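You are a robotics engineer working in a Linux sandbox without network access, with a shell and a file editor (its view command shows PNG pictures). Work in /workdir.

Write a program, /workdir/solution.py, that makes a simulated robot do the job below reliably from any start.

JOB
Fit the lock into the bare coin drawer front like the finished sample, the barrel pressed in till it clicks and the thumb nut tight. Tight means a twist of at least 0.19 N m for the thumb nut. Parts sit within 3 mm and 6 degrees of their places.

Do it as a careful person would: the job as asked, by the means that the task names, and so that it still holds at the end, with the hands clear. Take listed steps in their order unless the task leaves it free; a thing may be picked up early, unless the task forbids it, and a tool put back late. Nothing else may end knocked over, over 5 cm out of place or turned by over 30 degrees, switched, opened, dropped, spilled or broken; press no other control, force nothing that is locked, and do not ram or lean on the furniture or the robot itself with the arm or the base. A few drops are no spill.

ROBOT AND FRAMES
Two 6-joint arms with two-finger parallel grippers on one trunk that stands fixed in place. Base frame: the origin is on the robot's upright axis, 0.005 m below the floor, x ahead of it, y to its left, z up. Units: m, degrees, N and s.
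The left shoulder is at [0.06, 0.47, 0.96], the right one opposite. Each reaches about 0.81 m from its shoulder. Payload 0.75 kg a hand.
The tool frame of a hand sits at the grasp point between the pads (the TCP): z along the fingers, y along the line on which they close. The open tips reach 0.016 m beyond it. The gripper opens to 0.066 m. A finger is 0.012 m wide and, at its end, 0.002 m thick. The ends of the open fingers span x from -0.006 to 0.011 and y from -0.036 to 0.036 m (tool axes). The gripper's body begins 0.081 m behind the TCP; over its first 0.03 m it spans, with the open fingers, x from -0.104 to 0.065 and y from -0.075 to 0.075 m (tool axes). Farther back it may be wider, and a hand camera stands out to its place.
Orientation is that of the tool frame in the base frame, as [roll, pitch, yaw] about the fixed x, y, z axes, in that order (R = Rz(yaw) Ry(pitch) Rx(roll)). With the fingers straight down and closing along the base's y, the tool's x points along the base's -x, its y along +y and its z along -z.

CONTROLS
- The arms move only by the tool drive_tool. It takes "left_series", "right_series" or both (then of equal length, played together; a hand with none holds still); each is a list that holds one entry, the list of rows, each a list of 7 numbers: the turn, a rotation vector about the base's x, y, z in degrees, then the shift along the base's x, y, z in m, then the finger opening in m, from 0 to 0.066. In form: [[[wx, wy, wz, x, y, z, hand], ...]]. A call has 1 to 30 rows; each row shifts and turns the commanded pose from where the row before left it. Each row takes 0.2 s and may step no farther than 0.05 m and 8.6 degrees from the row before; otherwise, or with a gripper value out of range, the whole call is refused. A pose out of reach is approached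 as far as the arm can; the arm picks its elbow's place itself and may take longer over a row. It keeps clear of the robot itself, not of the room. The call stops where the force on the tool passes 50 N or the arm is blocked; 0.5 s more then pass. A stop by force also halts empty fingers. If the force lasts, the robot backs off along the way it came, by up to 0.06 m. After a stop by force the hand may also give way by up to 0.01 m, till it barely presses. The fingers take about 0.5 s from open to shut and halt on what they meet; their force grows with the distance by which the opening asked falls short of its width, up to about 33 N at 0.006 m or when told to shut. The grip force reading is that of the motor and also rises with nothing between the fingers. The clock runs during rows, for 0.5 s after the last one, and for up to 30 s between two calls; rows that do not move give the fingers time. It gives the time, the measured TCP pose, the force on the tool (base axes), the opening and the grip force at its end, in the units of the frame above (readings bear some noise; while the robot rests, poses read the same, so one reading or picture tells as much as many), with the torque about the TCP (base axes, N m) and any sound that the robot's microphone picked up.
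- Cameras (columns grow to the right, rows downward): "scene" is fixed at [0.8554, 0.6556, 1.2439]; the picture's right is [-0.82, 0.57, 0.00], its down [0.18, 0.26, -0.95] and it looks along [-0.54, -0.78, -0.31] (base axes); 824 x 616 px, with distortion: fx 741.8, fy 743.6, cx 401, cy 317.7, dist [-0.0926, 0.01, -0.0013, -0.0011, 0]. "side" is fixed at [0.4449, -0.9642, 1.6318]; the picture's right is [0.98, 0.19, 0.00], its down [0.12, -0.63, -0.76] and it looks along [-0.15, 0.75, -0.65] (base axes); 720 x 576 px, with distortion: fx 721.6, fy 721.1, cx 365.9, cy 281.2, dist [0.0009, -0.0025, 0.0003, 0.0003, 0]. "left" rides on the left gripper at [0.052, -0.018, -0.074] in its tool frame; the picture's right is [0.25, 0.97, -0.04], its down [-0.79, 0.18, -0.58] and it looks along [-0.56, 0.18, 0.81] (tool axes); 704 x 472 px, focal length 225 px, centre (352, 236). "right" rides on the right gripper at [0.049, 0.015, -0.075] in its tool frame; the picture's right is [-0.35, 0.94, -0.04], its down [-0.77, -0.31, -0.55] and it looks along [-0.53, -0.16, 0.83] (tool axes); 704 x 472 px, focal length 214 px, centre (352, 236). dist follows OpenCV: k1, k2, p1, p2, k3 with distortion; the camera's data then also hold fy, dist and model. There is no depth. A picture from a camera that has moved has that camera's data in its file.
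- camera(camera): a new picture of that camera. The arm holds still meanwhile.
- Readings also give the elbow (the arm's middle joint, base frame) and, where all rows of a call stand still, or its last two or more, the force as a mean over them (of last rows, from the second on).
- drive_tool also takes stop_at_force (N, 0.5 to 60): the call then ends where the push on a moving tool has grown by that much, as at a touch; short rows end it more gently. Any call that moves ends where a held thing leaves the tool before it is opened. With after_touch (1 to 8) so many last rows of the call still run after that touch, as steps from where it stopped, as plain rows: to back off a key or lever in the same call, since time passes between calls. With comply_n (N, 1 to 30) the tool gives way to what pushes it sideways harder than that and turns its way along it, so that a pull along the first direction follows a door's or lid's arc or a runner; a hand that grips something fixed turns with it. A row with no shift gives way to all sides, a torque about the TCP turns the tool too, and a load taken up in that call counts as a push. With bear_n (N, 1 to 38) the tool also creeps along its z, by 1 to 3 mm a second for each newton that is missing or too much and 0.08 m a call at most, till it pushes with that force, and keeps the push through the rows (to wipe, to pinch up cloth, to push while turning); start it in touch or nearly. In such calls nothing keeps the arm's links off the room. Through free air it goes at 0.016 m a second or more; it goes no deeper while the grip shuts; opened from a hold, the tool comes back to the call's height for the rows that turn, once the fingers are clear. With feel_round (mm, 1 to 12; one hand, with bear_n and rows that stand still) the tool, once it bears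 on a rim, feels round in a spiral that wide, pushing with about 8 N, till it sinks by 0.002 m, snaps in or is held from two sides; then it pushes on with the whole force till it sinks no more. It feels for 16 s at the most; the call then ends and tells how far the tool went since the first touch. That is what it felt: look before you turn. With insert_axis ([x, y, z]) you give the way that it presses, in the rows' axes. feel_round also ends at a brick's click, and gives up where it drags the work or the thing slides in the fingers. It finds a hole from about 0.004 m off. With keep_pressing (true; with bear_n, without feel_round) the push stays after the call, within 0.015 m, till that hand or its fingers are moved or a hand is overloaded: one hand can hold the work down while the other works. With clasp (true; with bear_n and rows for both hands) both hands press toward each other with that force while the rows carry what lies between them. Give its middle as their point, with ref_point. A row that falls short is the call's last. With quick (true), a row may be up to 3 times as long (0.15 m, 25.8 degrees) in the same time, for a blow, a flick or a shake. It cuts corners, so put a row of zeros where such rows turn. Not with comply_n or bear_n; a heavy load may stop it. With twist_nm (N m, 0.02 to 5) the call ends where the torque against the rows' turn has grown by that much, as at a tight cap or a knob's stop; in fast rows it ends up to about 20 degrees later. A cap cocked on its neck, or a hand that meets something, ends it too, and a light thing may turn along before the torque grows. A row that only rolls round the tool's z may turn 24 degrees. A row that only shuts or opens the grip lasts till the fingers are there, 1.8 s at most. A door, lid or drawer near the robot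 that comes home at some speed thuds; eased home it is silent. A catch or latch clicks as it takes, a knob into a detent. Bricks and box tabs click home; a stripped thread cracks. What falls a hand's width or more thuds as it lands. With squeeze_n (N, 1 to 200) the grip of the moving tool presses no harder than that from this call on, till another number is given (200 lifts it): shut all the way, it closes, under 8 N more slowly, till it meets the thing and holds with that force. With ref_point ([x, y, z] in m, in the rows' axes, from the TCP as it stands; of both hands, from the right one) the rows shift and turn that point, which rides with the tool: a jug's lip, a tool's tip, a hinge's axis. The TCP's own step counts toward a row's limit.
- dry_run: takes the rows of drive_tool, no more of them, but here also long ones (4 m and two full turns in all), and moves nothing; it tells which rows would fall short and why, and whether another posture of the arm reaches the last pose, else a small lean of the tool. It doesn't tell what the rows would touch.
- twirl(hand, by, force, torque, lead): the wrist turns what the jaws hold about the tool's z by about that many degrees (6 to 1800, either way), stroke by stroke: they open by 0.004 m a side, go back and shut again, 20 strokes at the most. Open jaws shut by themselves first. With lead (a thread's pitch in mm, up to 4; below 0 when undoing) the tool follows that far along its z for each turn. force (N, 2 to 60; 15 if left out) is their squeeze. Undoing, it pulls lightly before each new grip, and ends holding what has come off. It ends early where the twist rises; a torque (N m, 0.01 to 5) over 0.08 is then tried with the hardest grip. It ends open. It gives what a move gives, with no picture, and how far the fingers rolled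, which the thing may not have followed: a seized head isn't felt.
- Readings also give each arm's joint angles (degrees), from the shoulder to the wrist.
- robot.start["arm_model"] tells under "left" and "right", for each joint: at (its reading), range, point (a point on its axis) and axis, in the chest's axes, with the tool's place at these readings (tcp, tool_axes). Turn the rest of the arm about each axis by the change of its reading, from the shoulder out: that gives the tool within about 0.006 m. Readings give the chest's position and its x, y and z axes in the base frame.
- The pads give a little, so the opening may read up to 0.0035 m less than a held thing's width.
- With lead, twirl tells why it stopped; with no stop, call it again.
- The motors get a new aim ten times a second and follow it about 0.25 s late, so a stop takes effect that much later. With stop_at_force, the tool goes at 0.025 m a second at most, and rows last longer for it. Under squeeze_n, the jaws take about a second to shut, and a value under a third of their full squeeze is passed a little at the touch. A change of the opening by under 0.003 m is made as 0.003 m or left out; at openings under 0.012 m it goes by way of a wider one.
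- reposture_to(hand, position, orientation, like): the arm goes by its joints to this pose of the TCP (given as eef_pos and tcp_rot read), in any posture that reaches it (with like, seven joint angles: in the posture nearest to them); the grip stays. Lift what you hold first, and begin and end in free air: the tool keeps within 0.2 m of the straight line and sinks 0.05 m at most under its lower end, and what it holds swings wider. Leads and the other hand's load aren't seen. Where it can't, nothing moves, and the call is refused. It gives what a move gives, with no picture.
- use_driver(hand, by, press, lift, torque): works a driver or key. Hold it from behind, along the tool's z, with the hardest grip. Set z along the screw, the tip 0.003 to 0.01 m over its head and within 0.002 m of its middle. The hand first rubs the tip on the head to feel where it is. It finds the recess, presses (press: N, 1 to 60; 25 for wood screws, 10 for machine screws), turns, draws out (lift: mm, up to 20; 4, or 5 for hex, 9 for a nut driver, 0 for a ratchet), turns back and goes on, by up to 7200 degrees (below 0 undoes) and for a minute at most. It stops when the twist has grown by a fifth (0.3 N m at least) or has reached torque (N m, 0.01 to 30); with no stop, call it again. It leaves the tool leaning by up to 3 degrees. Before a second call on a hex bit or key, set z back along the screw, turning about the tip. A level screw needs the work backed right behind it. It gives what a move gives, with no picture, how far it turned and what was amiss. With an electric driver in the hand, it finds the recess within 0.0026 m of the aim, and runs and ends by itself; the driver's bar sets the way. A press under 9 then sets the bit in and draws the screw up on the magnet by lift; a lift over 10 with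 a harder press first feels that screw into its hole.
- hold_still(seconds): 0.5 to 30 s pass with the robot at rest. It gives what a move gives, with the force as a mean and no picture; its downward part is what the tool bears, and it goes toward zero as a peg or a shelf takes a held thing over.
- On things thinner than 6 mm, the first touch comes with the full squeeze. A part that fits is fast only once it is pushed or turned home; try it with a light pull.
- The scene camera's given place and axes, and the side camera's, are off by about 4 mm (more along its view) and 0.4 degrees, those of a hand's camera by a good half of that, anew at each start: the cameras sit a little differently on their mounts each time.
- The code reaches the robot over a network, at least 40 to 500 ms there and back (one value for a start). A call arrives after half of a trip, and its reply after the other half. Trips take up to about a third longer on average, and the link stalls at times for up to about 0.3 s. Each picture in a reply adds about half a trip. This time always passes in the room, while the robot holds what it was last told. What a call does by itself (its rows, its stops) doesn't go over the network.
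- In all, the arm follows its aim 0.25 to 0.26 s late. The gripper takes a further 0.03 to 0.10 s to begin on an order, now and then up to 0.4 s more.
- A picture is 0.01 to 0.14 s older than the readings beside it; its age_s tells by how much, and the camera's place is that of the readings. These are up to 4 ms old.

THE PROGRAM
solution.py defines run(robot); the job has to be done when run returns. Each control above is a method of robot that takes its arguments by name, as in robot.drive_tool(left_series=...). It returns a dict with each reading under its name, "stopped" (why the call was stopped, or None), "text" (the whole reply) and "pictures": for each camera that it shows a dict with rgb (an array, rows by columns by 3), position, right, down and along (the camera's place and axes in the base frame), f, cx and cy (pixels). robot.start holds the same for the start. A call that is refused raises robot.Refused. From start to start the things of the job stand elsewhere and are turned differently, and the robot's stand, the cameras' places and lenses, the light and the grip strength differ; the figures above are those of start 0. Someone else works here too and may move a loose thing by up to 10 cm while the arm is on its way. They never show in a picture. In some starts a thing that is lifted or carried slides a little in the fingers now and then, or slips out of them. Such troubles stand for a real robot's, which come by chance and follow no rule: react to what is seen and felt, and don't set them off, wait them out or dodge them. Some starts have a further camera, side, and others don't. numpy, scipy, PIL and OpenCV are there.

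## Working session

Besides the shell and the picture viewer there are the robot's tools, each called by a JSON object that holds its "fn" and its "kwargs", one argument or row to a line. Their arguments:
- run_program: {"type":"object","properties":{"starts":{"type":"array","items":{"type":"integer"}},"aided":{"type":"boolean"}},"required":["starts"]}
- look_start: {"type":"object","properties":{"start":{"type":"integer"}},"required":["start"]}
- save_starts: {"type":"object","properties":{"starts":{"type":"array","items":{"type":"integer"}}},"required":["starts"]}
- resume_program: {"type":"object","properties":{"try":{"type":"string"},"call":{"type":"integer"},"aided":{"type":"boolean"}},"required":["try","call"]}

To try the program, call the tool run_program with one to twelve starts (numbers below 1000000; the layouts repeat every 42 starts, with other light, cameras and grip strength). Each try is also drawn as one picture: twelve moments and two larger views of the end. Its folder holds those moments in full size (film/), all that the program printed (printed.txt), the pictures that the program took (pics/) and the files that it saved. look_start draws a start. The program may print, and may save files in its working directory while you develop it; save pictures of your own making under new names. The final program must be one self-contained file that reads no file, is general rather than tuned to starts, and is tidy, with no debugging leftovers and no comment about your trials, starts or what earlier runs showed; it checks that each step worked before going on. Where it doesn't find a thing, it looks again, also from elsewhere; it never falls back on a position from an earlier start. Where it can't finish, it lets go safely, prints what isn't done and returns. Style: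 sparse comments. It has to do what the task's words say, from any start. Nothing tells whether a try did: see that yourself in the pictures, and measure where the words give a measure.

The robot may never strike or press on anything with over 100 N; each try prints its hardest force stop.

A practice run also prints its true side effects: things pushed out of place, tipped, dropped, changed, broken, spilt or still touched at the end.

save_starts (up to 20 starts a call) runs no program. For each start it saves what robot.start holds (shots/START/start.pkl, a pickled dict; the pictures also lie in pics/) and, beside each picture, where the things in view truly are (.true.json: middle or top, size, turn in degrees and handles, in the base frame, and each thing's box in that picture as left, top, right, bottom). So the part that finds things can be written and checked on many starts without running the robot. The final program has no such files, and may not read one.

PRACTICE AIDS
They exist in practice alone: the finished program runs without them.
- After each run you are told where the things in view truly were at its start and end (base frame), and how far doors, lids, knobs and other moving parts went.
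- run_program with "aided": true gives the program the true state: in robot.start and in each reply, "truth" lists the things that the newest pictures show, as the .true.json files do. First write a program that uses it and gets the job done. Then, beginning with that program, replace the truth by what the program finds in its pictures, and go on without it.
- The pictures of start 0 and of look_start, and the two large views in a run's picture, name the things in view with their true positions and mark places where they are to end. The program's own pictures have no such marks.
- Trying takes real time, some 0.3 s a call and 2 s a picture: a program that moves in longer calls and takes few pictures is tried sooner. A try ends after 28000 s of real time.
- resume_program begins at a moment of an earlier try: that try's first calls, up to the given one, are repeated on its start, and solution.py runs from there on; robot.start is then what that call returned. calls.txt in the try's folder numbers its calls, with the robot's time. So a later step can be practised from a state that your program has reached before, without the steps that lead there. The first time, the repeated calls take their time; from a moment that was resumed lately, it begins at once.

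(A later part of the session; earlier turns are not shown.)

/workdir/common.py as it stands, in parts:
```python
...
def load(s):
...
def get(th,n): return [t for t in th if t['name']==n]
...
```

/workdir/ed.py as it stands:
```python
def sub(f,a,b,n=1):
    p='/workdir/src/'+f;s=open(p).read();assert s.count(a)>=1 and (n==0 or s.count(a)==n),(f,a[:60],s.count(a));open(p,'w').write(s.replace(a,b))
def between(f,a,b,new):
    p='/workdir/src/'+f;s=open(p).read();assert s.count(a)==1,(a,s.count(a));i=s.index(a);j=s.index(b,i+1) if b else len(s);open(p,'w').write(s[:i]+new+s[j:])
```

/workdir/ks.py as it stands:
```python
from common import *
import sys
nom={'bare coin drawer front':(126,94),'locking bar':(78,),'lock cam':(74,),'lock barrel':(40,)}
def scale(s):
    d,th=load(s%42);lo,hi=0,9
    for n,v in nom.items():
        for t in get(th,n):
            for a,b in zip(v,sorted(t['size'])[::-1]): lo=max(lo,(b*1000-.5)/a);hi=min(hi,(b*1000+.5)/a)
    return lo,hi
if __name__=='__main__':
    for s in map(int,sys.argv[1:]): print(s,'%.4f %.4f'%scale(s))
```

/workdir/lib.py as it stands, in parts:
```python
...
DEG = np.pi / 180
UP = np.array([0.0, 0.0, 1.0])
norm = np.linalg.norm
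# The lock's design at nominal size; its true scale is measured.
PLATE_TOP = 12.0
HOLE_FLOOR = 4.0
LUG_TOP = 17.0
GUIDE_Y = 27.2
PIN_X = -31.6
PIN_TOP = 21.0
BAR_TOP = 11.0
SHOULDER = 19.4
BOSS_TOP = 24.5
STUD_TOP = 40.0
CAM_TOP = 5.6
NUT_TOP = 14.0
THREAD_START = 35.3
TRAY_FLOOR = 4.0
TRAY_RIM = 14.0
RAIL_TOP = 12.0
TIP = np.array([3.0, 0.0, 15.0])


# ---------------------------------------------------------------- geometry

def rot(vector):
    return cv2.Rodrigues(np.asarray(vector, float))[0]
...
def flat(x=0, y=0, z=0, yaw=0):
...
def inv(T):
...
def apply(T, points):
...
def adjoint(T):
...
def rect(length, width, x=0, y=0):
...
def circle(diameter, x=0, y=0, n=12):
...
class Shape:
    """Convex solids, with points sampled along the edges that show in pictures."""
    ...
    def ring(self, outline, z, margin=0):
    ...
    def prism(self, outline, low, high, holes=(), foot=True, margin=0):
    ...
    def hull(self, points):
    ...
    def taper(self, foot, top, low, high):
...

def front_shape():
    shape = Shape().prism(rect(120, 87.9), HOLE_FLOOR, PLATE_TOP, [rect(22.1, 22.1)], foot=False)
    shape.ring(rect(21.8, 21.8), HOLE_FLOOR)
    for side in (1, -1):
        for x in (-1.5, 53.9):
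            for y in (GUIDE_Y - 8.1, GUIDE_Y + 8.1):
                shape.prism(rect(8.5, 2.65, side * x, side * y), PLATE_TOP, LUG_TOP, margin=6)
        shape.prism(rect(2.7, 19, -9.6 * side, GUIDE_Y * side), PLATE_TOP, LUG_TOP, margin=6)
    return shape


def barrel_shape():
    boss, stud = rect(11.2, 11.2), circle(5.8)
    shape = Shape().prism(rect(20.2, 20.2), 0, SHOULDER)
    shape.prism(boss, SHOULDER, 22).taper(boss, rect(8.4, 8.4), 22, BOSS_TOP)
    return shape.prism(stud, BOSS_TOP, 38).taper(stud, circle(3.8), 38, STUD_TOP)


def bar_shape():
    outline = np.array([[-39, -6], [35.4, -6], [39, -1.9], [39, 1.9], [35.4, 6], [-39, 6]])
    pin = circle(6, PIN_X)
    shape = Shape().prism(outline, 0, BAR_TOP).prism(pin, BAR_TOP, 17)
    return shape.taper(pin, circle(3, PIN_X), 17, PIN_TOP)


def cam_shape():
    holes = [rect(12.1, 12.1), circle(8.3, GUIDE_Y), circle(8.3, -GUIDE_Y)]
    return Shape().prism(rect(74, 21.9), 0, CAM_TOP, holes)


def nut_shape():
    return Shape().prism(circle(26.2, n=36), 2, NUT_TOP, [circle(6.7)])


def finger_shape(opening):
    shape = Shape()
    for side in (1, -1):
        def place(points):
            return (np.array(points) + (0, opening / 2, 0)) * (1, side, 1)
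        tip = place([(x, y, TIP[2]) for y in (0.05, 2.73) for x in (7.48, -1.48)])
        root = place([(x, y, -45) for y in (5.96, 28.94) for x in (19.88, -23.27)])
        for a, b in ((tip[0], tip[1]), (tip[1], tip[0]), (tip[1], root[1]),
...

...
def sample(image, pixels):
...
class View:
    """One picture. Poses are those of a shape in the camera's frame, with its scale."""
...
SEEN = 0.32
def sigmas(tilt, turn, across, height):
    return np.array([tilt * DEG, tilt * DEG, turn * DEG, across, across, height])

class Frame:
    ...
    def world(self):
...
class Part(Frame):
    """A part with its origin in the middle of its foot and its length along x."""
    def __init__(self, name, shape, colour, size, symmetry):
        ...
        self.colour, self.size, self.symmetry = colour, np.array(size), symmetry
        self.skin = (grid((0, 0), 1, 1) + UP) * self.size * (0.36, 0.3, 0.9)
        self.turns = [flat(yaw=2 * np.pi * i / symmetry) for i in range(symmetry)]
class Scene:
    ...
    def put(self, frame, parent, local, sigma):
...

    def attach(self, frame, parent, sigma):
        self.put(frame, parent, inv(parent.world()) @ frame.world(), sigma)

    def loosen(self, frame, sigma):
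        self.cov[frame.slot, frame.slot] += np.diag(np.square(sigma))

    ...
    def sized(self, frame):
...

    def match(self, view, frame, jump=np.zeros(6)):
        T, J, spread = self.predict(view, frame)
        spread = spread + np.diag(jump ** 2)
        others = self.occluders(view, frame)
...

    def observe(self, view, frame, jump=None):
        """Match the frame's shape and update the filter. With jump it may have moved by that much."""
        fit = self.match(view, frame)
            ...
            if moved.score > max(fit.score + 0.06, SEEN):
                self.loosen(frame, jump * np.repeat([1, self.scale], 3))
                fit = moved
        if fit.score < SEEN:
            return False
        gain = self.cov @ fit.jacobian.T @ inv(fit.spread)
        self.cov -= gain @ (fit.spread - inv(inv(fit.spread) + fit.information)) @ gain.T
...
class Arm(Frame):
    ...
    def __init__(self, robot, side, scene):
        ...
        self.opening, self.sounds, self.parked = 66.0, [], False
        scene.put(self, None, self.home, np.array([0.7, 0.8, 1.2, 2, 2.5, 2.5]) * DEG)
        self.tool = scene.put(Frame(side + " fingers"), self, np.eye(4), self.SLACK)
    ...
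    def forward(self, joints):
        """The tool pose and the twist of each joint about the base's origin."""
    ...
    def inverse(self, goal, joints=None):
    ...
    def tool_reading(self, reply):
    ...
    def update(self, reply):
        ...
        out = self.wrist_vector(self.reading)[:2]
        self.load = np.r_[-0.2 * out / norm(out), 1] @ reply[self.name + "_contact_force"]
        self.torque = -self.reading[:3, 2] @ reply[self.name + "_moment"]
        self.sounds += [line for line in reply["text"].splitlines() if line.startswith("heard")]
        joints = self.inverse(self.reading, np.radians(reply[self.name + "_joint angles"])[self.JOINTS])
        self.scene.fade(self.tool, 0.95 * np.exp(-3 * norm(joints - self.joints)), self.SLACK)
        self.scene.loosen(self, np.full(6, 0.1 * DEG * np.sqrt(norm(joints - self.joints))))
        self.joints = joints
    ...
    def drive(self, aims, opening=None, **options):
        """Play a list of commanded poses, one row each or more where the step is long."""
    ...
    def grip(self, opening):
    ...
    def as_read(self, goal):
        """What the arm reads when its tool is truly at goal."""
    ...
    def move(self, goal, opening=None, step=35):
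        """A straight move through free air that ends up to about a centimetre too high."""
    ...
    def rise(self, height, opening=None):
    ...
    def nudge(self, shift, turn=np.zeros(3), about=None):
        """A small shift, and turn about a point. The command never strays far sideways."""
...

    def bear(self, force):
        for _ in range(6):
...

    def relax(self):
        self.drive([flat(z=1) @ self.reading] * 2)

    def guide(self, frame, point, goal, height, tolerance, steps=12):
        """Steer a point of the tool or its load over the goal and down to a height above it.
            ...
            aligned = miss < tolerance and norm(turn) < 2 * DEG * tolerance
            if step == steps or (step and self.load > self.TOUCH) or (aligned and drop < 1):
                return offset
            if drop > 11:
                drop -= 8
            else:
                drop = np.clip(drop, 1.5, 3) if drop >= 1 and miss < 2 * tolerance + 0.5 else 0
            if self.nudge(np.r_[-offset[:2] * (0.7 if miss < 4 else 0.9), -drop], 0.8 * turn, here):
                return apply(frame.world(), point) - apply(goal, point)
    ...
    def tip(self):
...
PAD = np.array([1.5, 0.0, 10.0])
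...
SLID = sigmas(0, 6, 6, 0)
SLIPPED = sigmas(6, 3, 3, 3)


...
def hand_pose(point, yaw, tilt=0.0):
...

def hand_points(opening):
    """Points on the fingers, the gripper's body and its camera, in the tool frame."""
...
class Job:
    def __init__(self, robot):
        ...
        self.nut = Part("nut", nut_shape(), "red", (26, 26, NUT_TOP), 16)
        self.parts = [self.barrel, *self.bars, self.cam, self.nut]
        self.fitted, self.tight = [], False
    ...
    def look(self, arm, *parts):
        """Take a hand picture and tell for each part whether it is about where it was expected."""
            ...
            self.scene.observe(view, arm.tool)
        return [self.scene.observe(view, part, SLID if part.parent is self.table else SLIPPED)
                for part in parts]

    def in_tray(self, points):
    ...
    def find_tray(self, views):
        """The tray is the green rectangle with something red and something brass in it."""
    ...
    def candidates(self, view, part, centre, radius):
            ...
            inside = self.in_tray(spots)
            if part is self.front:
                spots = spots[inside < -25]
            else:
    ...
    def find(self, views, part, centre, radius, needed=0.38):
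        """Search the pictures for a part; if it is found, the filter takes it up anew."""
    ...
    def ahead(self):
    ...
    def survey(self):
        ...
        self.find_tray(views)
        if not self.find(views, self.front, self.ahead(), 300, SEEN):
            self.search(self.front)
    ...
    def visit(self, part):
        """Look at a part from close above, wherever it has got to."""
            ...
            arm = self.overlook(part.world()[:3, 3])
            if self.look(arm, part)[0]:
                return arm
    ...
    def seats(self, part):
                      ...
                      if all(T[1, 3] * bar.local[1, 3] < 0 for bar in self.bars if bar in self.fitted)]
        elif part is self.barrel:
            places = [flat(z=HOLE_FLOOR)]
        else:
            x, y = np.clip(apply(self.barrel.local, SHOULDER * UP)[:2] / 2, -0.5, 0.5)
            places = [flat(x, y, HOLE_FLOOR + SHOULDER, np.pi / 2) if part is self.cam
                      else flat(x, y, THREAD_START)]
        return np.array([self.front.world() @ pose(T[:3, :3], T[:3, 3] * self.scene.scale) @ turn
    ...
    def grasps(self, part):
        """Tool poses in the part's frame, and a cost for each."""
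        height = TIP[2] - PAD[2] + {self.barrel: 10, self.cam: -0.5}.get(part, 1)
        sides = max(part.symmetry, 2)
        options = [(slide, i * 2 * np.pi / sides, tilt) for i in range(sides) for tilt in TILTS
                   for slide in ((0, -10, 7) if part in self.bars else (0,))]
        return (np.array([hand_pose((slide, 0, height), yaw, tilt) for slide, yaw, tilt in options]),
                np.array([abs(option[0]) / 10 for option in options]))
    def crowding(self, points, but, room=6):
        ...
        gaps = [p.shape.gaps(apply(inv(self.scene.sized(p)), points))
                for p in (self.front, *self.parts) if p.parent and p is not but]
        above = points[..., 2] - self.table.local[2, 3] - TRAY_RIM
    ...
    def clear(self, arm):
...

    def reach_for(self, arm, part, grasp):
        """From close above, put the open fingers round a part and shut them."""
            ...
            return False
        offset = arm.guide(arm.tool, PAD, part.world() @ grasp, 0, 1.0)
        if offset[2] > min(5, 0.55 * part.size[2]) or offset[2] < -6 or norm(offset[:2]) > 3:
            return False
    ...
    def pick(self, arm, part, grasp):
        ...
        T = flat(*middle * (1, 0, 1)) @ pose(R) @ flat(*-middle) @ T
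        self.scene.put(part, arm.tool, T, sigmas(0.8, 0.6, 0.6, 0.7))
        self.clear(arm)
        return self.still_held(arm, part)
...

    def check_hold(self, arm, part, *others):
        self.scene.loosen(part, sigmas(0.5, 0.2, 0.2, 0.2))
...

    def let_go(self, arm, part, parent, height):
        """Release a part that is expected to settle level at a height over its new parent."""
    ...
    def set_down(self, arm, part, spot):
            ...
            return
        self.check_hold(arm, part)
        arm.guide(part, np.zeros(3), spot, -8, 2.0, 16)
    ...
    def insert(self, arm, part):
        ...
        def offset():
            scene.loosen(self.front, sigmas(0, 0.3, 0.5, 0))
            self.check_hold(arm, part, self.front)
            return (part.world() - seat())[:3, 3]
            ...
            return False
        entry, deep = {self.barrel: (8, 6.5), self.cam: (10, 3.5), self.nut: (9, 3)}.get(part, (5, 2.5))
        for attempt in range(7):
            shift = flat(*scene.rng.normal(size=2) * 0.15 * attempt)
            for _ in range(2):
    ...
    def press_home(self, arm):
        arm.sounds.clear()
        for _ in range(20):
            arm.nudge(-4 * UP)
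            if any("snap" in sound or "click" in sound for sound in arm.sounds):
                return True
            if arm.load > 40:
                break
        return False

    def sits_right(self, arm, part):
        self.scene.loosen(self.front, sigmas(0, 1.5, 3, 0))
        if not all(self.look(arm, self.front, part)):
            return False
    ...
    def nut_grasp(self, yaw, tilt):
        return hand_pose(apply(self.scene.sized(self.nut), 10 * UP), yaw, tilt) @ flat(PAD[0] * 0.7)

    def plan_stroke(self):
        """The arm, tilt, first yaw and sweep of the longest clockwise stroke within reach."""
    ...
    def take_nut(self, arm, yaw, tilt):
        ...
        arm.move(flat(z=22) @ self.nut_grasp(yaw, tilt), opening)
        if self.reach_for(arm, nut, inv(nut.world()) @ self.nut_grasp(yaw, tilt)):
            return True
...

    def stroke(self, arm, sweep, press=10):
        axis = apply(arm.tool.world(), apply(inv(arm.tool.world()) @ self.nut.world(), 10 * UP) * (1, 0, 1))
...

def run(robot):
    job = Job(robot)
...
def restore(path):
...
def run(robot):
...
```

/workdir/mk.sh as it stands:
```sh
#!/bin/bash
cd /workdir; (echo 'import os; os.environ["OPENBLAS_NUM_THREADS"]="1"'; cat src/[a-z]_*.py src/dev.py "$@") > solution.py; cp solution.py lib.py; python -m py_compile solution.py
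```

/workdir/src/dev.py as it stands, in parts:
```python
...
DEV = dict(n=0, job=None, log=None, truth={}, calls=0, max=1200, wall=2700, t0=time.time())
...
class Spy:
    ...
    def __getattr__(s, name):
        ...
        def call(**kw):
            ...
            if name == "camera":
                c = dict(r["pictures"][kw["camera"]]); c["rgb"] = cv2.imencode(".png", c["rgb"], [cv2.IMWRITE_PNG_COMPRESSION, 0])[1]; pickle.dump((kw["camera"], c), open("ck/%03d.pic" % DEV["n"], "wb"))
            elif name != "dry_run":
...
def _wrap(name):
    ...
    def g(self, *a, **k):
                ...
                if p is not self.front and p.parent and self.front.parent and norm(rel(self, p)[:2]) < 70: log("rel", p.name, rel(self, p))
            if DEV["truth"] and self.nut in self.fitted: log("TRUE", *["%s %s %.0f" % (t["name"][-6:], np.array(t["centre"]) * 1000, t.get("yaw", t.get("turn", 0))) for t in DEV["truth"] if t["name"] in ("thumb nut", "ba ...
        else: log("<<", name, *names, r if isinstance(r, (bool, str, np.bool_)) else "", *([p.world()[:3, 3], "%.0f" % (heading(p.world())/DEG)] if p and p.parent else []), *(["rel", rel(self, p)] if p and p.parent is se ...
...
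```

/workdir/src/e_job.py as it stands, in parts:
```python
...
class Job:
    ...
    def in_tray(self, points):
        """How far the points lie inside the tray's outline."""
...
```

{"fn": "run_program", "kwargs": {
  "starts": [15]
}}

```text
start 15: the program ran to its end; ended at 89 s after 93 calls; force stops 0; side effects: none; picture: runs/018_start15/film.png
truly, at the start (base frame, m): bare coin drawer front middle [0.529, -0.02, 0.859], turned -117.0 degrees; locking bar middle [0.476, -0.175, 0.865], turned -74.0 degrees; locking bar middle [0.538, -0.189, 0.865], turned 82.0 degrees; lock cam middle [0.499, -0.327, 0.866], turned 84.0 degrees; lock barrel middle [0.52, -0.264, 0.874], turned 89.0 degrees; thumb nut middle [0.475, -0.248, 0.862], turned -136.0 degrees; green parts tray middle [0.514, -0.247, 0.858], turned -100.0 degrees; lock sample middle [0.53, 0.17, 0.877], turned -103.0 degrees; laundry token middle [0.67, -0.231, 0.856], turned 89.0 degrees; laundry token middle [0.672, -0.179, 0.856], turned 95.0 degrees
truly, at the end (base frame, m): bare coin drawer front middle [0.529, -0.02, 0.859], turned -117.0 degrees; locking bar middle [0.476, -0.175, 0.865], turned -74.0 degrees; locking bar middle [0.538, -0.189, 0.865], turned 82.0 degrees; lock cam middle [0.499, -0.327, 0.866], turned 84.0 degrees; lock barrel middle [0.52, -0.264, 0.874], turned 89.0 degrees; thumb nut middle [0.475, -0.248, 0.862], turned -136.0 degrees; lock sample middle [0.53, 0.17, 0.877], turned -103.0 degrees; green parts tray middle [0.514, -0.247, 0.858], turned -100.0 degrees; room key card middle [0.703, 0.201, 0.851], turned -82.0 degrees; room key card middle [0.675, 0.011, 0.851], turned -138.0 degrees; laundry token middle [0.67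, -0.231, 0.856], turned 89.0 degrees; laundry token middle [0.672, -0.179, 0.856], turned 95.0 degrees
```

```bash
cd /workdir; cat > dp.py <<'E'
from lib import *
import glob
from common import load
def dump(r):
    f=open(glob.glob('runs/*'+r.replace('/','_start'))[0]+'/dump.pkl','rb');o=[]
    while True:
        try: o.append(pickle.load(f))
        except EOFError: return o
def torques(a,h,r):
    T=a.tool_reading(r);q=a.inverse(T,np.radians(r[h+'_joint angles'])[a.JOINTS]);tw=a.forward(q)[1]
    F=np.array(r[h+'_contact_force']);M=np.array(r[h+'_moment'])*1000
    return q,tw.T@np.r_[M+np.cross(T[:3,3],F),F]/1000
E
python - <<'E'
from dp import *
np.set_printoptions(precision=2)
j=restore('runs/018_start15/ck/000.pkl');a=j.arms[0];D=dump('18/15')
for b in range(3):
    E,Tq,Q=[],[],[]
    for n,h,aim,kw,r,ex in D[b*31+1:b*31+31]:
        q,t=torques(a,h,r);E.append(a.inverse(aim,q)-q);Tq.append(t);Q.append(q)
    E,Tq,Q=map(np.array,(E,Tq,Q));print('q',Q[0]/DEG)
    for i in range(6):
        p=np.polyfit(E[:,i],Tq[:,i],1);print(i,'K %.1f'%-p[0],'t0 %.2f'%p[1],'res %.3f'%np.std(Tq[:,i]-np.polyval(p,E[:,i])),'err',np.array([E[:,i].min(),E[:,i].max()])/DEG,'tq',np.array([Tq[:,i].min(),Tq[:,i].max()]),'steps',np.sort(abs(np.diff(Q[:,i])))[3::5]/DEG)
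E
```

```text
q [44.61 36.29 49.10  1.20 95.34 -1.05]
0 K 43.5 t0 0.36 res 0.297 err [0.13 0.73] tq [-0.73  0.94] steps [0.01 0.03 0.04 0.09 0.14 0.29]
1 K -23.2 t0 0.56 res 1.299 err [-1.90  0.28] tq [-1.43  2.55] steps [0.01 0.03 0.05 0.10 0.15 1.32]
2 K 157.1 t0 0.76 res 2.066 err [-0.62  1.39] tq [-4.40  3.59] steps [0.07 0.27 0.73 1.44 2.28 5.13]
3 K 4.7 t0 -0.03 res 0.122 err [-1.05 -0.36] tq [-0.19  0.34] steps [0.01 0.19 0.35 0.59 0.87 2.14]
4 K -61.2 t0 0.14 res 1.824 err [-1.11  0.32] tq [-3.65  2.76] steps [0.14 0.36 0.80 1.97 2.52 4.77]
5 K 3.3 t0 0.02 res 0.016 err [-0.09  0.65] tq [-0.05  0.04] steps [0.06 0.20 0.41 0.59 1.07 1.39]
q [44.36 39.49 48.47  1.44 66.78 -2.58]
0 K 26.8 t0 0.02 res 0.325 err [-0.24  0.39] tq [-0.75  0.61] steps [0.01 0.02 0.05 0.17 0.31 0.90]
1 K -23.7 t0 0.62 res 1.345 err [-1.75  0.75] tq [-1.99  2.55] steps [0.01 0.02 0.05 0.12 0.31 1.60]
2 K 173.8 t0 -1.45 res 1.984 err [-1.76  0.76] tq [-4.10  3.97] steps [0.20 0.34 0.68 1.85 3.22 5.05]
3 K 7.1 t0 -0.06 res 0.103 err [-0.89 -0.01] tq [-0.22  0.20] steps [0.03 0.22 0.50 1.02 1.47 2.48]
4 K -146.0 t0 -0.93 res 1.810 err [-0.64  1.12] tq [-3.54  3.01] steps [0.18 0.36 0.57 1.55 3.01 5.18]
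5 K -3.7 t0 -0.02 res 0.026 err [-0.19  0.79] tq [-0.05  0.05] steps [0.06 0.31 0.55 1.04 1.50 2.82]
q [45.22  6.20 91.77 -1.09 84.06 79.39]
0 K 34.1 t0 -0.17 res 0.183 err [-0.72  0.04] tq [-0.42  0.59] steps [0.02 0.05 0.08 0.48 0.59 1.12]
1 K 21.6 t0 0.49 res 0.662 err [-0.76  0.93] tq [-0.97  1.82] steps [0.01 0.02 0.04 0.06 0.23 0.77]
2 K 223.5 t0 -0.45 res 0.835 err [-0.75  0.55] tq [-2.82  2.60] steps [0.04 0.13 0.45 0.82 1.36 2.66]
3 K 1.3 t0 0.02 res 0.113 err [0.07 0.94] tq [-0.22  0.21] steps [0.04 0.25 0.44 0.67 1.26 1.66]
4 K -104.7 t0 0.49 res 0.735 err [-1.06  0.17] tq [-1.93  1.28] steps [0.10 0.42 0.78 1.24 2.12 3.24]
5 K 0.1 t0 -0.01 res 0.022 err [-0.85  0.18] tq [-0.07  0.03] steps [0.13 0.25 0.54 0.80 0.95 2.36]
```

```bash
cd /workdir
python - <<'E'
from ed import *
between('a_geo.py','def front_shape():','def finger_shape(','''def front_shape():
    shape = Shape().prism(rect(120, 87.8), HOLE_FLOOR, PLATE_TOP, [rect(22, 22)], foot=False)
    shape.ring(rect(21.3, 21.3), HOLE_FLOOR + 0.4)
    for side in (1, -1):
        for x in (-1.5, 53.9):
            for y in (GUIDE_Y - 8, GUIDE_Y + 8):
                shape.prism(rect(8.3, 2.4, side * x, side * y), PLATE_TOP, LUG_TOP, margin=6)
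        shape.prism(rect(2.4, 18.5, -9.8 * side, GUIDE_Y * side), PLATE_TOP, LUG_TOP, margin=6)
    return shape


def barrel_shape():
    boss, stud = rect(11.1, 11.1), circle(5.8)
    shape = Shape().prism(rect(20.3, 20.3), 0.5, SHOULDER)
    shape.prism(boss, SHOULDER, 23.1).taper(boss, rect(9.2, 9.2), 23.1, BOSS_TOP)
    return shape.prism(stud, BOSS_TOP, 38.8).taper(stud, circle(4.3), 38.8, STUD_TOP)


def bar_shape():
    outline = np.array([[-39, -5.8], [35.1, -5.8], [39, -1.9], [39, 1.9], [35.1, 5.8], [-39, 5.8]])
    pin = circle(5.8, PIN_X)
    shape = Shape().prism(outline, 0.5, BAR_TOP).prism(pin, BAR_TOP, 16.9)
    return shape.taper(pin, circle(3.7, PIN_X), 16.9, PIN_TOP)


def cam_shape():
    holes = [rect(12, 12), circle(8.15, GUIDE_Y), circle(8.15, -GUIDE_Y)]
    return Shape().prism(rect(74.3, 21.8), 0.4, CAM_TOP, holes)


def nut_shape(z=0):
    return Shape().prism(circle(25.7, n=36), z + 3.3, z + NUT_TOP, [circle(6.3)])


def sample_shape():
    shape = nut_shape(BOARD_TOP + THREAD_END)
    for diameter, top in ((190, 0), (150, PLATE_TOP + BAR_TOP), (78, THREAD_END)):
        shape.hull([(*p, z) for p in circle(diameter) for z in (0, BOARD_TOP + top)])
    return shape


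''')
between('a_geo.py','PLATE_TOP = 12.0','\n\n# ------','''PLATE_TOP = 12.0
HOLE_FLOOR = 4.5
LUG_TOP = 16.5
GUIDE_Y = 27.2
PIN_X = -31.1
PIN_TOP = 21.4
BAR_TOP = 11.0
SHOULDER = 19.2
BOSS_TOP = 24.8
STUD_TOP = 40.0
CAM_TOP = 5.6
NUT_TOP = 14.0
THREAD_START = 35.5
THREAD_END = 29.7
BOARD_TOP = 12.0
TRAY_FLOOR = 4.8
TRAY_RIM = 14.0
RAIL_TOP = 12.5
TIP = np.array([3.0, 0.0, 16.5])
''')
sub('a_geo.py','(x, y, TIP[2]) for y','(x, y, 15) for y')
sub('c_scene.py','''    return np.array([tilt * DEG, tilt * DEG, turn * DEG, across, across, height])''','''    return np.diag([tilt * DEG, tilt * DEG, turn * DEG, across, across, height])''')
sub('c_scene.py','np.diag(np.square(sigma))','sigma @ sigma.T')
sub('c_scene.py','jump=np.zeros(6)):','jump=np.zeros((6, 6))):')
sub('c_scene.py','np.diag(jump ** 2)','jump @ jump.T')
sub('c_scene.py','''    def observe(self, view, frame, jump=None):
        """Match the frame's shape and update the filter. With jump it may have moved by that much."""''','''    def observe(self, view, frame, jump=None, fresh=True):
        """Match the frame's shape and update the filter. With jump it may have moved by that much.

        A view that is not fresh repeats an earlier one and counts only if it shows such a move.
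        """''')
sub('c_scene.py','''                self.loosen(frame, jump * np.repeat([1, self.scale], 3))
                fit = moved
        if fit.score < SEEN:
            return False
''','''                self.loosen(frame, np.repeat([[1], [self.scale]], 3, 0) * jump)
                fit, fresh = moved, True
        if fit.score < SEEN or not fresh:
            return fit.score >= SEEN
''')
sub('c_scene.py','''        self.skin = ''','''        self.seen_in_hand = False
        self.skin = ''')
sub('c_scene.py','''    def attach(self, frame, parent, sigma):
        self.put(frame, parent, inv(parent.world()) @ frame.world(), sigma)

''','')
sub('d_arm.py','np.array([0.7, 0.8, 1.2, 2, 2.5, 2.5]) * DEG','np.diag([0.7, 0.8, 1.2, 2, 2.5, 2.5]) * DEG')
sub('d_arm.py','np.full(6, 0.1 * DEG * np.sqrt(norm(joints - self.joints)))','np.eye(6) * 0.1 * DEG * np.sqrt(norm(joints - self.joints))')
sub('d_arm.py','''    SLACK =''','''    STIFFNESS = np.array([43, 265, 227, 10, 37, 10]) * 1e3  # N mm per radian
    SLACK =''')
between('d_arm.py','    def bear(self','    def relax(','''    def give(self, joints, point):
        """How far the joints yield for each newton that presses down at the point."""
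        return self.forward(joints)[1].T @ np.r_[np.cross(UP, point), -UP] / self.STIFFNESS

    def press(self, more):
        """Add to the downward push without adding a sideways one."""
        joints = self.inverse(self.aim, self.joints)
        step = more * self.give(self.joints, apply(self.reading, TIP))
        n = int(abs(more) / 3) + 1
        return self.drive([self.forward(joints + step * (i + 1) / n)[0] for i in range(n)])

    def bear(self, force):
        for _ in range(5):
            if abs(force - self.load) < 3 or self.press(np.clip(force - self.load, -9, 9)):
                break

''')
sub('d_arm.py','''        self.drive([flat(z=1) @ self.reading] * 2)''','''        first, last = self.inverse(self.aim, self.joints), self.inverse(flat(z=1) @ self.reading, self.joints)
        n = int(abs(self.load) / 8) + 1
        self.drive([self.forward(first + (last - first) * min((i + 1) / n, 1))[0] for i in range(n + 1)])''')
sub('d_arm.py','tolerance, steps=12):','tolerance, steps=12, overshoot=99):')
sub('d_arm.py','(aligned and drop < 1)','(aligned and -overshoot < drop < 1)')
sub('d_arm.py','''                drop -= 8
''','''                drop -= 8
            elif drop <= -overshoot:
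                drop = -4
''')
sub('e_job.py','''SLIPPED = sigmas(6, 3, 3, 3)
''','''ROCKED = sigmas(3, 3, 1.5, 2)
GRIPPED = np.diag([0.5 * DEG, 0.6 * DEG, 0.5 * DEG, 1, 0.4, 0.7])
SLIPPED = np.diag([0.5 * DEG, 6 * DEG, 0.5 * DEG, 2, 0.3, 3])
''')
sub('e_job.py','''def hand_points(''','''def tip_depth(tilt):
    """How far the fingertips' lowest corner lies under the middle of the pads."""
    return (TIP[2] - PAD[2]) * np.cos(tilt) + max(-6 * np.sin(tilt), 3 * np.sin(tilt))


def about_pads(held, sigma):
    return adjoint(inv(held) @ flat(*PAD)) @ sigma


def hand_points(''')
sub('e_job.py','''        return [self.scene.observe(view, part, SLID if part.parent is self.table else SLIPPED)
                for part in parts]
''','''        seen = []
        for part in parts:
            if part.parent is arm.tool:
                seen.append(self.scene.observe(view, part, about_pads(part.local, SLIPPED), not part.seen_in_hand))
                part.seen_in_hand |= seen[-1]
            else:
                seen.append(self.scene.observe(view, part, SLID if part.parent is self.table else ROCKED))
        return seen
''')
sub('e_job.py','''        self.parts = [''','''        self.sample = Part("sample", sample_shape(), "red", (26, 26, 57), 16)
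        self.parts = [''')
sub('e_job.py','''            if part is self.front:
                spots = spots[inside < -25]''','''            if part in (self.front, self.sample):
                spots = spots[inside < -25]''')
sub('e_job.py','''        if not self.find(views, self.front, self.ahead(), 300, SEEN):''','''        self.find(views, self.sample, self.ahead(), 480, SEEN)
        if not self.find(views, self.front, self.ahead(), 300, SEEN):''')
sub('e_job.py','for p in (self.front, *self.parts) if p.parent','for p in (self.sample, self.front, *self.parts) if p.parent')
sub('e_job.py','''        height = TIP[2] - PAD[2] + {self.barrel: 10, self.cam: -0.5}.get(part, 1)
''','''        height = {self.barrel: 9, self.cam: -0.5}.get(part, 1)
''')
sub('e_job.py','hand_pose((slide, 0, height), yaw, tilt) for slide','hand_pose((slide, 0, height + tip_depth(tilt)), yaw, tilt) for slide')
sub('e_job.py','''    def reach_for(self, arm, part, grasp):''','''    def reach_for(self, arm, part, grasp, overshoot=3):''')
sub('e_job.py','''part.world() @ grasp, 0, 1.0)
        if offset[2] > min(5, 0.55 * part.size[2]) or offset[2] < -6 or norm(offset[:2]) > 3:''','''part.world() @ grasp, 0, 1.0, 20, overshoot)
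        if not -overshoot - 0.5 < offset[2] < min(4, 0.55 * part.size[2]) or norm(offset[:2]) > 3:''')
sub('e_job.py','''        self.scene.put(part, arm.tool, T, sigmas(0.8, 0.6, 0.6, 0.7))
''','''        self.scene.put(part, arm.tool, T, about_pads(T, GRIPPED * (2 if part is self.nut else 1)))
        part.seen_in_hand = False
''')
between('e_job.py','    def check_hold(','    def let_go(','')
sub('e_job.py','self.check_hold(arm, part)','self.look(arm, part)')
sub('e_job.py','self.check_hold(arm, part, self.front)','self.look(arm, self.front, part)',2)
sub('e_job.py','''            if part is self.barrel:
                if self.press_home(arm):
                    break
            elif offset()[2] < deep:
                break
''','''            rest = offset()
            if part is self.barrel:
                if (rest[2] < deep or norm(rest[:2]) < 1.2 + 0.1 * attempt) and self.press_home(arm):
                    break
            elif rest[2] < deep:
                break
''')
sub('e_job.py','.get(part, (5, 2.5))','.get(part, (5, 3))')
sub('e_job.py','* 0.15 * attempt','* 0.08 * attempt')
sub('e_job.py','''            arm.nudge(-4 * UP)
            if any("snap" in sound or "click" in sound for sound in arm.sounds):
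                return True
            if arm.load > 40:
                break
''','''            stopped = arm.press(3)
            if any("snap" in sound or "click" in sound for sound in arm.sounds):
                return True
            if stopped or arm.load > 40 or norm((arm.tip() - start)[:2]) > 8:
                break
''')
sub('e_job.py','''        arm.sounds.clear()
''','''        arm.sounds.clear()
        start = arm.tip()
''')
sub('e_job.py','''hand_pose(apply(self.scene.sized(self.nut), 10 * UP), yaw, tilt)''','''hand_pose(apply(self.nut.world(), (5 + tip_depth(tilt)) * UP), yaw, tilt)''')
sub('e_job.py','''        if self.reach_for(arm, nut, inv(nut.world()) @ self.nut_grasp(yaw, tilt)):''','''        overshoot = np.clip(nut.local[2, 3] - THREAD_END * scene.scale + 2, 2.5, 5)
        if self.reach_for(arm, nut, inv(nut.world()) @ self.nut_grasp(yaw, tilt), overshoot):''')
between('e_job.py','    def stroke(','def run(','''    def stroke(self, arm, sweep, step=8 * DEG, rows=4, force=8, limit=0.12):
        """Turn the held nut clockwise while pressing on it; tells whether the torque reached the limit."""
        start = arm.tool.world()
        middle = apply(inv(start) @ self.nut.world(), 10 * UP) * (1, 0, 1)
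        axis = apply(start, middle)

        def joints(angle, push):
            T = arm.as_read(flat(*axis, -angle) @ flat(*-axis) @ start)
            q = arm.inverse(T)
            return q + push * arm.give(q, apply(T, middle))
        arm.bear(force)
        push = force
        lag = arm.inverse(arm.aim, arm.joints) - joints(0, push)
        angles = np.arange(step, sweep + step / 2, step)
        for i in range(0, len(angles), rows):
            stopped = arm.drive([arm.forward(joints(a, push) + lag)[0] for a in angles[i:i + rows]])
            if stopped or arm.torque > limit:
                return not stopped
            push += np.clip(0.5 * (force - arm.load), -3, 3)
        return False

    def tighten(self):
        for _ in range(40):
            arm, tilt, yaw, sweep = self.plan_stroke()
            if not self.take_nut(arm, yaw, tilt):
                self.visit(self.front)
                continue
            near = self.nut.local[2, 3] < (THREAD_END + 1.8) * self.scene.scale
            seated = self.stroke(arm, sweep, rows=1 if near else 4)
            if seated:
                self.look(arm, self.front, self.nut)
                self.stroke(arm, 16 * DEG, 2 * DEG, 1, 15, 0.3)
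            self.nut.local = self.nut.local @ flat(z=-0.13 * sweep * (0.5 if seated else 1))
            self.scene.loosen(self.nut, sigmas(0.3, 0, 0.3, 0.6))
            self.scene.loosen(self.front, sigmas(0, 3, 2, 0))
            arm.relax()
            arm.grip(arm.width + 13)
            arm.rise(18)
            if seated:
                arm.rise(15, 60)
                self.look(arm, self.front, *self.parts)
                return


''')
sub('dev.py','''t.get("yaw", t.get("turn", 0))) for t in DEV["truth"] if t["name"] in ("thumb nut", "bare coin drawer front")])''','''t["yaw"]) for t in DEV["truth"] if t["name"] in ("thumb nut", "bare coin drawer front")], *["%s %.0f/%.0f" % (t["name"][5:], t["yaw"], t["tilt"]) for t in DEV["truth"] if t["name"] in ("lock cam", "lock barrel")])''')
E
./mk.sh; cat > t16.py <<'E'
from lib import *
from common import load,get
class R:
    Refused=Exception
for s in map(int,sys.argv[2:]):
    d,th=load(s)
    if not th: continue
    if sys.argv[1]=='scene': d['pictures'].pop('side')
    r=R();r.start=d;job=Job(r);views=[View(d['pictures'][c.name],c) for c in job.cameras]
    f=get(th,'lock sample')[0];job.find_tray(views);sc=DEV['scores']=[];t=time.process_time()
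    ok=job.find(views,job.sample,job.ahead(),480,SEEN)
    print(s,ok and (job.sample.world()[:2,3]-np.array(f['centre'][:2])*1000).round().astype(int),(np.sort(sc)[::-1][:3]*100).astype(int),end='; ')
print(time.process_time()-t)
E
python t16.py scene $(seq 0 44) | sed 's/  */ /g'
```

```text
0 [10 -5] [48 40]; 1 [11 0] [45 9]; 2 [12 4] [43 40]; 4 [13 7] [44 44 32]; 5 [16 0] [49]; 6 [ 12 -11] [48 46 33]; 7 [19 -9] [51 45 45]; 8 [16 0] [48]; 9 [8 7] [40 40]; 11 [22 0] [46 42 11]; 12 [ 7 -16] [43 40]; 13 [13 0] [50 22 21]; 14 [ 5 -14] [50 47 22]; 15 [ 6 -1] [43 33]; 16 [12 -8] [52]; 18 [ 0 -17] [46]; 19 [17 4] [52 48 43]; 20 [19 13] [46 32]; 21 [10 0] [48 45 45]; 22 [ -4 -20] [49 49]; 23 [ 10 -18] [45 21 18]; 24 [ -56 -437] [48 41 29]; 26 [ 18 -11] [48 39 28]; 27 [ 0 -11] [46 38 28]; 28 [ 13 -17] [47 44 22]; 29 [ 5 -21] [45 39 30]; 30 [ 5 -10] [43 43 34]; 31 [16 -5] [44 39 25]; 32 [12 -6] [47 44 31]; 33 [ 4 -11] [51]; 34 [12 3] [40 21 16]; 35 [13 -3] [46]; 36 [19 5] [51 40 31]; 37 [ 19 -14] [55]; 38 [9 1] [50 44 25]; 39 [-12 -20] [48 47]; 40 [12 -7] [41 34 22]; 41 [14 -8] [44 19 18]; 42 [19 -9] [51 13]; 43 [4 2] [49 43 22]; 44 [14 -6] [45 41]; 0.2666195529999982
```

```bash
cd /workdir; python - <<'E'
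from ed import *
sub('e_job.py','''            if part in (self.front, self.sample):
                spots = spots[inside < -25]
''','''            if part is self.front:
                spots = spots[inside < -25]
            elif part is self.sample:
                eye = inv(back)[:3, 3]
                behind = eye + (spots - eye) * (eye[2] - NUT_TOP) / (eye[2] - part.size[2])
                spots = spots[(inside < -50) & (self.in_tray(behind) < 0)]
''')
E
./mk.sh; python t16.py scene 24; python t16.py both $(seq 0 44) | sed 's/  */ /g; s/\] \[[0-9 ]*\]/]/g'
```

```text
24 [ 6 13] [41 29 23]; 0.35805566699999997
0 [11 -3]; 1 [12 -7]; 2 [14 1]; 4 [14 -2]; 5 [17 -1]; 6 [ 296 -173]; 7 [18 0]; 8 [15 3]; 9 [8 3]; 11 [16 0]; 12 [10 -7]; 13 [13 7]; 14 [10 -5]; 15 [11 2]; 16 [11 4]; 18 [10 3]; 19 [15 -4]; 20 [14 1]; 21 [9 3]; 22 [ 6 -4]; 23 [ 9 -1]; 24 [10 10]; 26 [19 -6]; 27 [12 -2]; 28 [14 4]; 29 [ 10 -11]; Traceback (most recent call last):
  File "/workdir/t16.py", line 11, in <module>
    ok=job.find(views,job.sample,job.ahead(),480,SEEN)
  File "/workdir/lib.py", line 1487, in g
    r = f(self, *a, **k); p = ps[0] if ps else None
  File "/workdir/lib.py", line 986, in find
    if any([scene.observe(view, part) for view in sorted(views, key=lambda v: v is not best[1])]):
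            ~~~~~~~~~~~~~^^^^^^^^^^^^
  File "/workdir/lib.py", line 1475, in _obs
    DEV["scores"] = []; a = inv(view.camera.world()) @ frame.world(); s = _observe(self, view, frame, jump)
                                                                          ~~~~~~~~^^^^^^^^^^^^^^^^^^^^^^^^^
  File "/workdir/lib.py", line 574, in observe
    fit = self.match(view, frame)
  File "/workdir/lib.py", line 1473, in _mat
    f = _match(self, *a); DEV.setdefault("scores", []).append(f.score); return f
  File "/workdir/lib.py", line 558, in match
    fits = [view.refine(*args, x) for x in view.guesses(*args, self.rng)]
                                           ~~~~~~~~~~~~^^^^^^^^^^^^^^^^^
  File "/workdir/lib.py", line 418, in guesses
    root = np.linalg.cholesky(spread)
    r = gufunc(a, signature=signature)
    raise LinAlgError("Matrix is not positive definite")
numpy.linalg.LinAlgError: Matrix is not positive definite
```

{"fn": "run_program", "kwargs": {
  "starts": [14,15,5],
  "aided": true
}}

```text
start 14: the program crashed; ended at 0 s after 0 calls; force stops 0; side effects: none; picture: runs/019_start14/film.png
truly, at the start (base frame, m): bare coin drawer front middle [0.426, -0.097, 0.868], turned -94.0 degrees; locking bar middle [0.361, -0.23, 0.874], turned 99.0 degrees; locking bar middle [0.409, -0.221, 0.874], turned 89.0 degrees; lock cam middle [0.384, -0.362, 0.875], turned -60.0 degrees; lock barrel middle [0.417, -0.303, 0.883], turned -20.0 degrees; thumb nut middle [0.338, -0.312, 0.871], turned -113.0 degrees; green parts tray middle [0.391, -0.292, 0.867], turned -95.0 degrees; lock sample middle [0.426, 0.202, 0.887], turned -117.0 degrees; laundry token middle [0.579, -0.246, 0.866], turned 95.0 degrees; laundry token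 middle [0.588, -0.216, 0.866], turned -119.0 degrees; laundry token middle [0.576, -0.188, 0.866], turned 101.0 degrees; laundry token middle [0.62, -0.253, 0.866], turned -50.0 degrees; dollar coin middle [0.588, -0.147, 0.866], turned 116.0 degrees; quarter coin middle [0.609, -0.181, 0.866], turned 131.0 degrees; dollar coin middle [0.63, -0.204, 0.866], turned -87.0 degrees; coin tray middle [0.621, -0.182, 0.868], turned 85.0 degrees
truly, at the end (base frame, m): bare coin drawer front middle [0.426, -0.097, 0.868], turned -94.0 degrees; locking bar middle [0.361, -0.23, 0.874], turned 99.0 degrees; locking bar middle [0.409, -0.221, 0.874], turned 89.0 degrees; lock cam middle [0.384, -0.362, 0.875], turned -60.0 degrees; lock barrel middle [0.417, -0.303, 0.883], turned -20.0 degrees; thumb nut middle [0.338, -0.312, 0.871], turned -113.0 degrees; green parts tray middle [0.391, -0.292, 0.867], turned -95.0 degrees; lock sample middle [0.426, 0.202, 0.887], turned -117.0 degrees; laundry token middle [0.579, -0.246, 0.866], turned 95.0 degrees; laundry token middle [0.588, -0.216, 0.866], turned -119.0 degrees; laundry token middle [0.576, -0.188, 0.866], turned 101.0 degrees; laundry token middle [0.62, -0.253, 0.866], turned -50.0 degrees; dollar coin middle [0.588, -0.147, 0.866], turned 116.0 degrees; quarter coin middle [0.609, -0.181, 0.866], turned 131.0 degrees; dollar coin middle [0.63, -0.204, 0.866], turned -87.0 degrees; coin tray middle [0.621, -0.182, 0.868], turned 85.0 degrees
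Traceback (most recent call last):
  File "solution.py", line 1415, in run
    job.survey()
    ~~~~~~~~~~^^
  File "solution.py", line 1487, in g
    r = f(self, *a, **k); p = ps[0] if ps else None
  File "solution.py", line 1033, in survey
    if not self.find(views, self.front, self.ahead(), 300, SEEN):
           ~~~~~~~~~^^^^^^^^^^^^^^^^^^^^^^^^^^^^^^^^^^^^^^^^^^^^
  File "solution.py", line 1487, in g
    r = f(self, *a, **k); p = ps[0] if ps else None
  File "solution.py", line 986, in find
    if any([scene.observe(view, part) for view in sorted(views, key=lambda v: v is not best[1])]):
            ~~~~~~~~~~~~~^^^^^^^^^^^^
  File "solution.py", line 1475, in _obs
    DEV["scores"] = []; a = inv(view.camera.world()) @ frame.world(); s = _observe(self, view, frame, jump)
                                                                          ~~~~~~~~^^^^^^^^^^^^^^^^^^^^^^^^^
  File "solution.py", line 574, in observe
    fit = self.match(view, frame)
  File "solution.py", line 1473, in _mat
    f = _match(self, *a); DEV.setdefault("scores", []).append(f.score); return f
  File "solution.py", line 558, in match
    fits = [view.refine(*args, x) for x in view.guesses(*args, self.rng)]
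                                           ~~~~~~~~~~~~^^^^^^^^^^^^^^^^^
  File "solution.py", line 418, in guesses
    root = np.linalg.cholesky(spread)
numpy.linalg.LinAlgError: Matrix is not positive definite

start 15: the program crashed; ended at 0 s after 0 calls; force stops 0; side effects: none; picture: runs/019_start15/film.png
truly, at the start (base frame, m): bare coin drawer front middle [0.529, -0.02, 0.859], turned -117.0 degrees; locking bar middle [0.476, -0.175, 0.865], turned -74.0 degrees; locking bar middle [0.538, -0.189, 0.865], turned 82.0 degrees; lock cam middle [0.499, -0.327, 0.866], turned 84.0 degrees; lock barrel middle [0.52, -0.264, 0.874], turned 89.0 degrees; thumb nut middle [0.475, -0.248, 0.862], turned -136.0 degrees; green parts tray middle [0.514, -0.247, 0.858], turned -100.0 degrees; lock sample middle [0.53, 0.17, 0.877], turned -103.0 degrees; laundry token middle [0.67, -0.231, 0.856], turned 89.0 degrees; laundry token middle [0.672, -0.179, 0.856], turned 95.0 degrees
truly, at the end (base frame, m): bare coin drawer front middle [0.529, -0.02, 0.859], turned -117.0 degrees; locking bar middle [0.476, -0.175, 0.865], turned -74.0 degrees; locking bar middle [0.538, -0.189, 0.865], turned 82.0 degrees; lock cam middle [0.499, -0.327, 0.866], turned 84.0 degrees; lock barrel middle [0.52, -0.264, 0.874], turned 89.0 degrees; thumb nut middle [0.475, -0.248, 0.862], turned -136.0 degrees; green parts tray middle [0.514, -0.247, 0.858], turned -100.0 degrees; lock sample middle [0.53, 0.17, 0.877], turned -103.0 degrees; laundry token middle [0.67, -0.231, 0.856], turned 89.0 degrees; laundry token middle [0.672, -0.179, 0.856], turned 95.0 degrees
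Traceback (most recent call last):
  File "solution.py", line 1415, in run
    job.survey()
    ~~~~~~~~~~^^
  File "solution.py", line 1487, in g
    r = f(self, *a, **k); p = ps[0] if ps else None
  File "solution.py", line 1033, in survey
    if not self.find(views, self.front, self.ahead(), 300, SEEN):
           ~~~~~~~~~^^^^^^^^^^^^^^^^^^^^^^^^^^^^^^^^^^^^^^^^^^^^
  File "solution.py", line 1487, in g
    r = f(self, *a, **k); p = ps[0] if ps else None
  File "solution.py", line 980, in find
    score = scene.match(view, part).score
            ~~~~~~~~~~~^^^^^^^^^^^^
  File "solution.py", line 1473, in _mat
    f = _match(self, *a); DEV.setdefault("scores", []).append(f.score); return f
  File "solution.py", line 558, in match
    fits = [view.refine(*args, x) for x in view.guesses(*args, self.rng)]
                                           ~~~~~~~~~~~~^^^^^^^^^^^^^^^^^
  File "solution.py", line 418, in guesses
    root = np.linalg.cholesky(spread)
numpy.linalg.LinAlgError: Matrix is not positive definite

start 5: the program crashed; ended at 0 s after 0 calls; force stops 0; side effects: none; picture: runs/019_start5/film.png
truly, at the start (base frame, m): bare coin drawer front middle [0.489, 0.116, 0.859], turned -92.0 degrees; locking bar middle [0.472, -0.132, 0.865], turned -21.0 degrees; locking bar middle [0.524, -0.095, 0.865], turned 103.0 degrees; lock cam middle [0.515, -0.262, 0.866], turned -116.0 degrees; lock barrel middle [0.533, -0.198, 0.875], turned 32.0 degrees; thumb nut middle [0.475, -0.181, 0.862], turned -61.0 degrees; lock sample middle [0.481, 0.285, 0.879], turned -96.0 degrees; green parts tray middle [0.498, -0.175, 0.858], turned -83.0 degrees
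truly, at the end (base frame, m): bare coin drawer front middle [0.489, 0.116, 0.859], turned -92.0 degrees; locking bar middle [0.472, -0.132, 0.865], turned -21.0 degrees; locking bar middle [0.524, -0.095, 0.865], turned 103.0 degrees; lock cam middle [0.515, -0.262, 0.866], turned -116.0 degrees; lock barrel middle [0.533, -0.198, 0.875], turned 32.0 degrees; thumb nut middle [0.475, -0.181, 0.862], turned -61.0 degrees; lock sample middle [0.481, 0.285, 0.879], turned -96.0 degrees; green parts tray middle [0.498, -0.175, 0.858], turned -83.0 degrees
Traceback (most recent call last):
  File "solution.py", line 1415, in run
    job.survey()
    ~~~~~~~~~~^^
  File "solution.py", line 1487, in g
    r = f(self, *a, **k); p = ps[0] if ps else None
  File "solution.py", line 1033, in survey
    if not self.find(views, self.front, self.ahead(), 300, SEEN):
           ~~~~~~~~~^^^^^^^^^^^^^^^^^^^^^^^^^^^^^^^^^^^^^^^^^^^^
  File "solution.py", line 1487, in g
    r = f(self, *a, **k); p = ps[0] if ps else None
  File "solution.py", line 986, in find
    if any([scene.observe(view, part) for view in sorted(views, key=lambda v: v is not best[1])]):
            ~~~~~~~~~~~~~^^^^^^^^^^^^
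  File "solution.py", line 1475, in _obs
    DEV["scores"] = []; a = inv(view.camera.world()) @ frame.world(); s = _observe(self, view, frame, jump)
                                                                          ~~~~~~~~^^^^^^^^^^^^^^^^^^^^^^^^^
  File "solution.py", line 574, in observe
    fit = self.match(view, frame)
  File "solution.py", line 1473, in _mat
    f = _match(self, *a); DEV.setdefault("scores", []).append(f.score); return f
  File "solution.py", line 558, in match
    fits = [view.refine(*args, x) for x in view.guesses(*args, self.rng)]
                                           ~~~~~~~~~~~~^^^^^^^^^^^^^^^^^
  File "solution.py", line 418, in guesses
    root = np.linalg.cholesky(spread)
numpy.linalg.LinAlgError: Matrix is not positive definite
```

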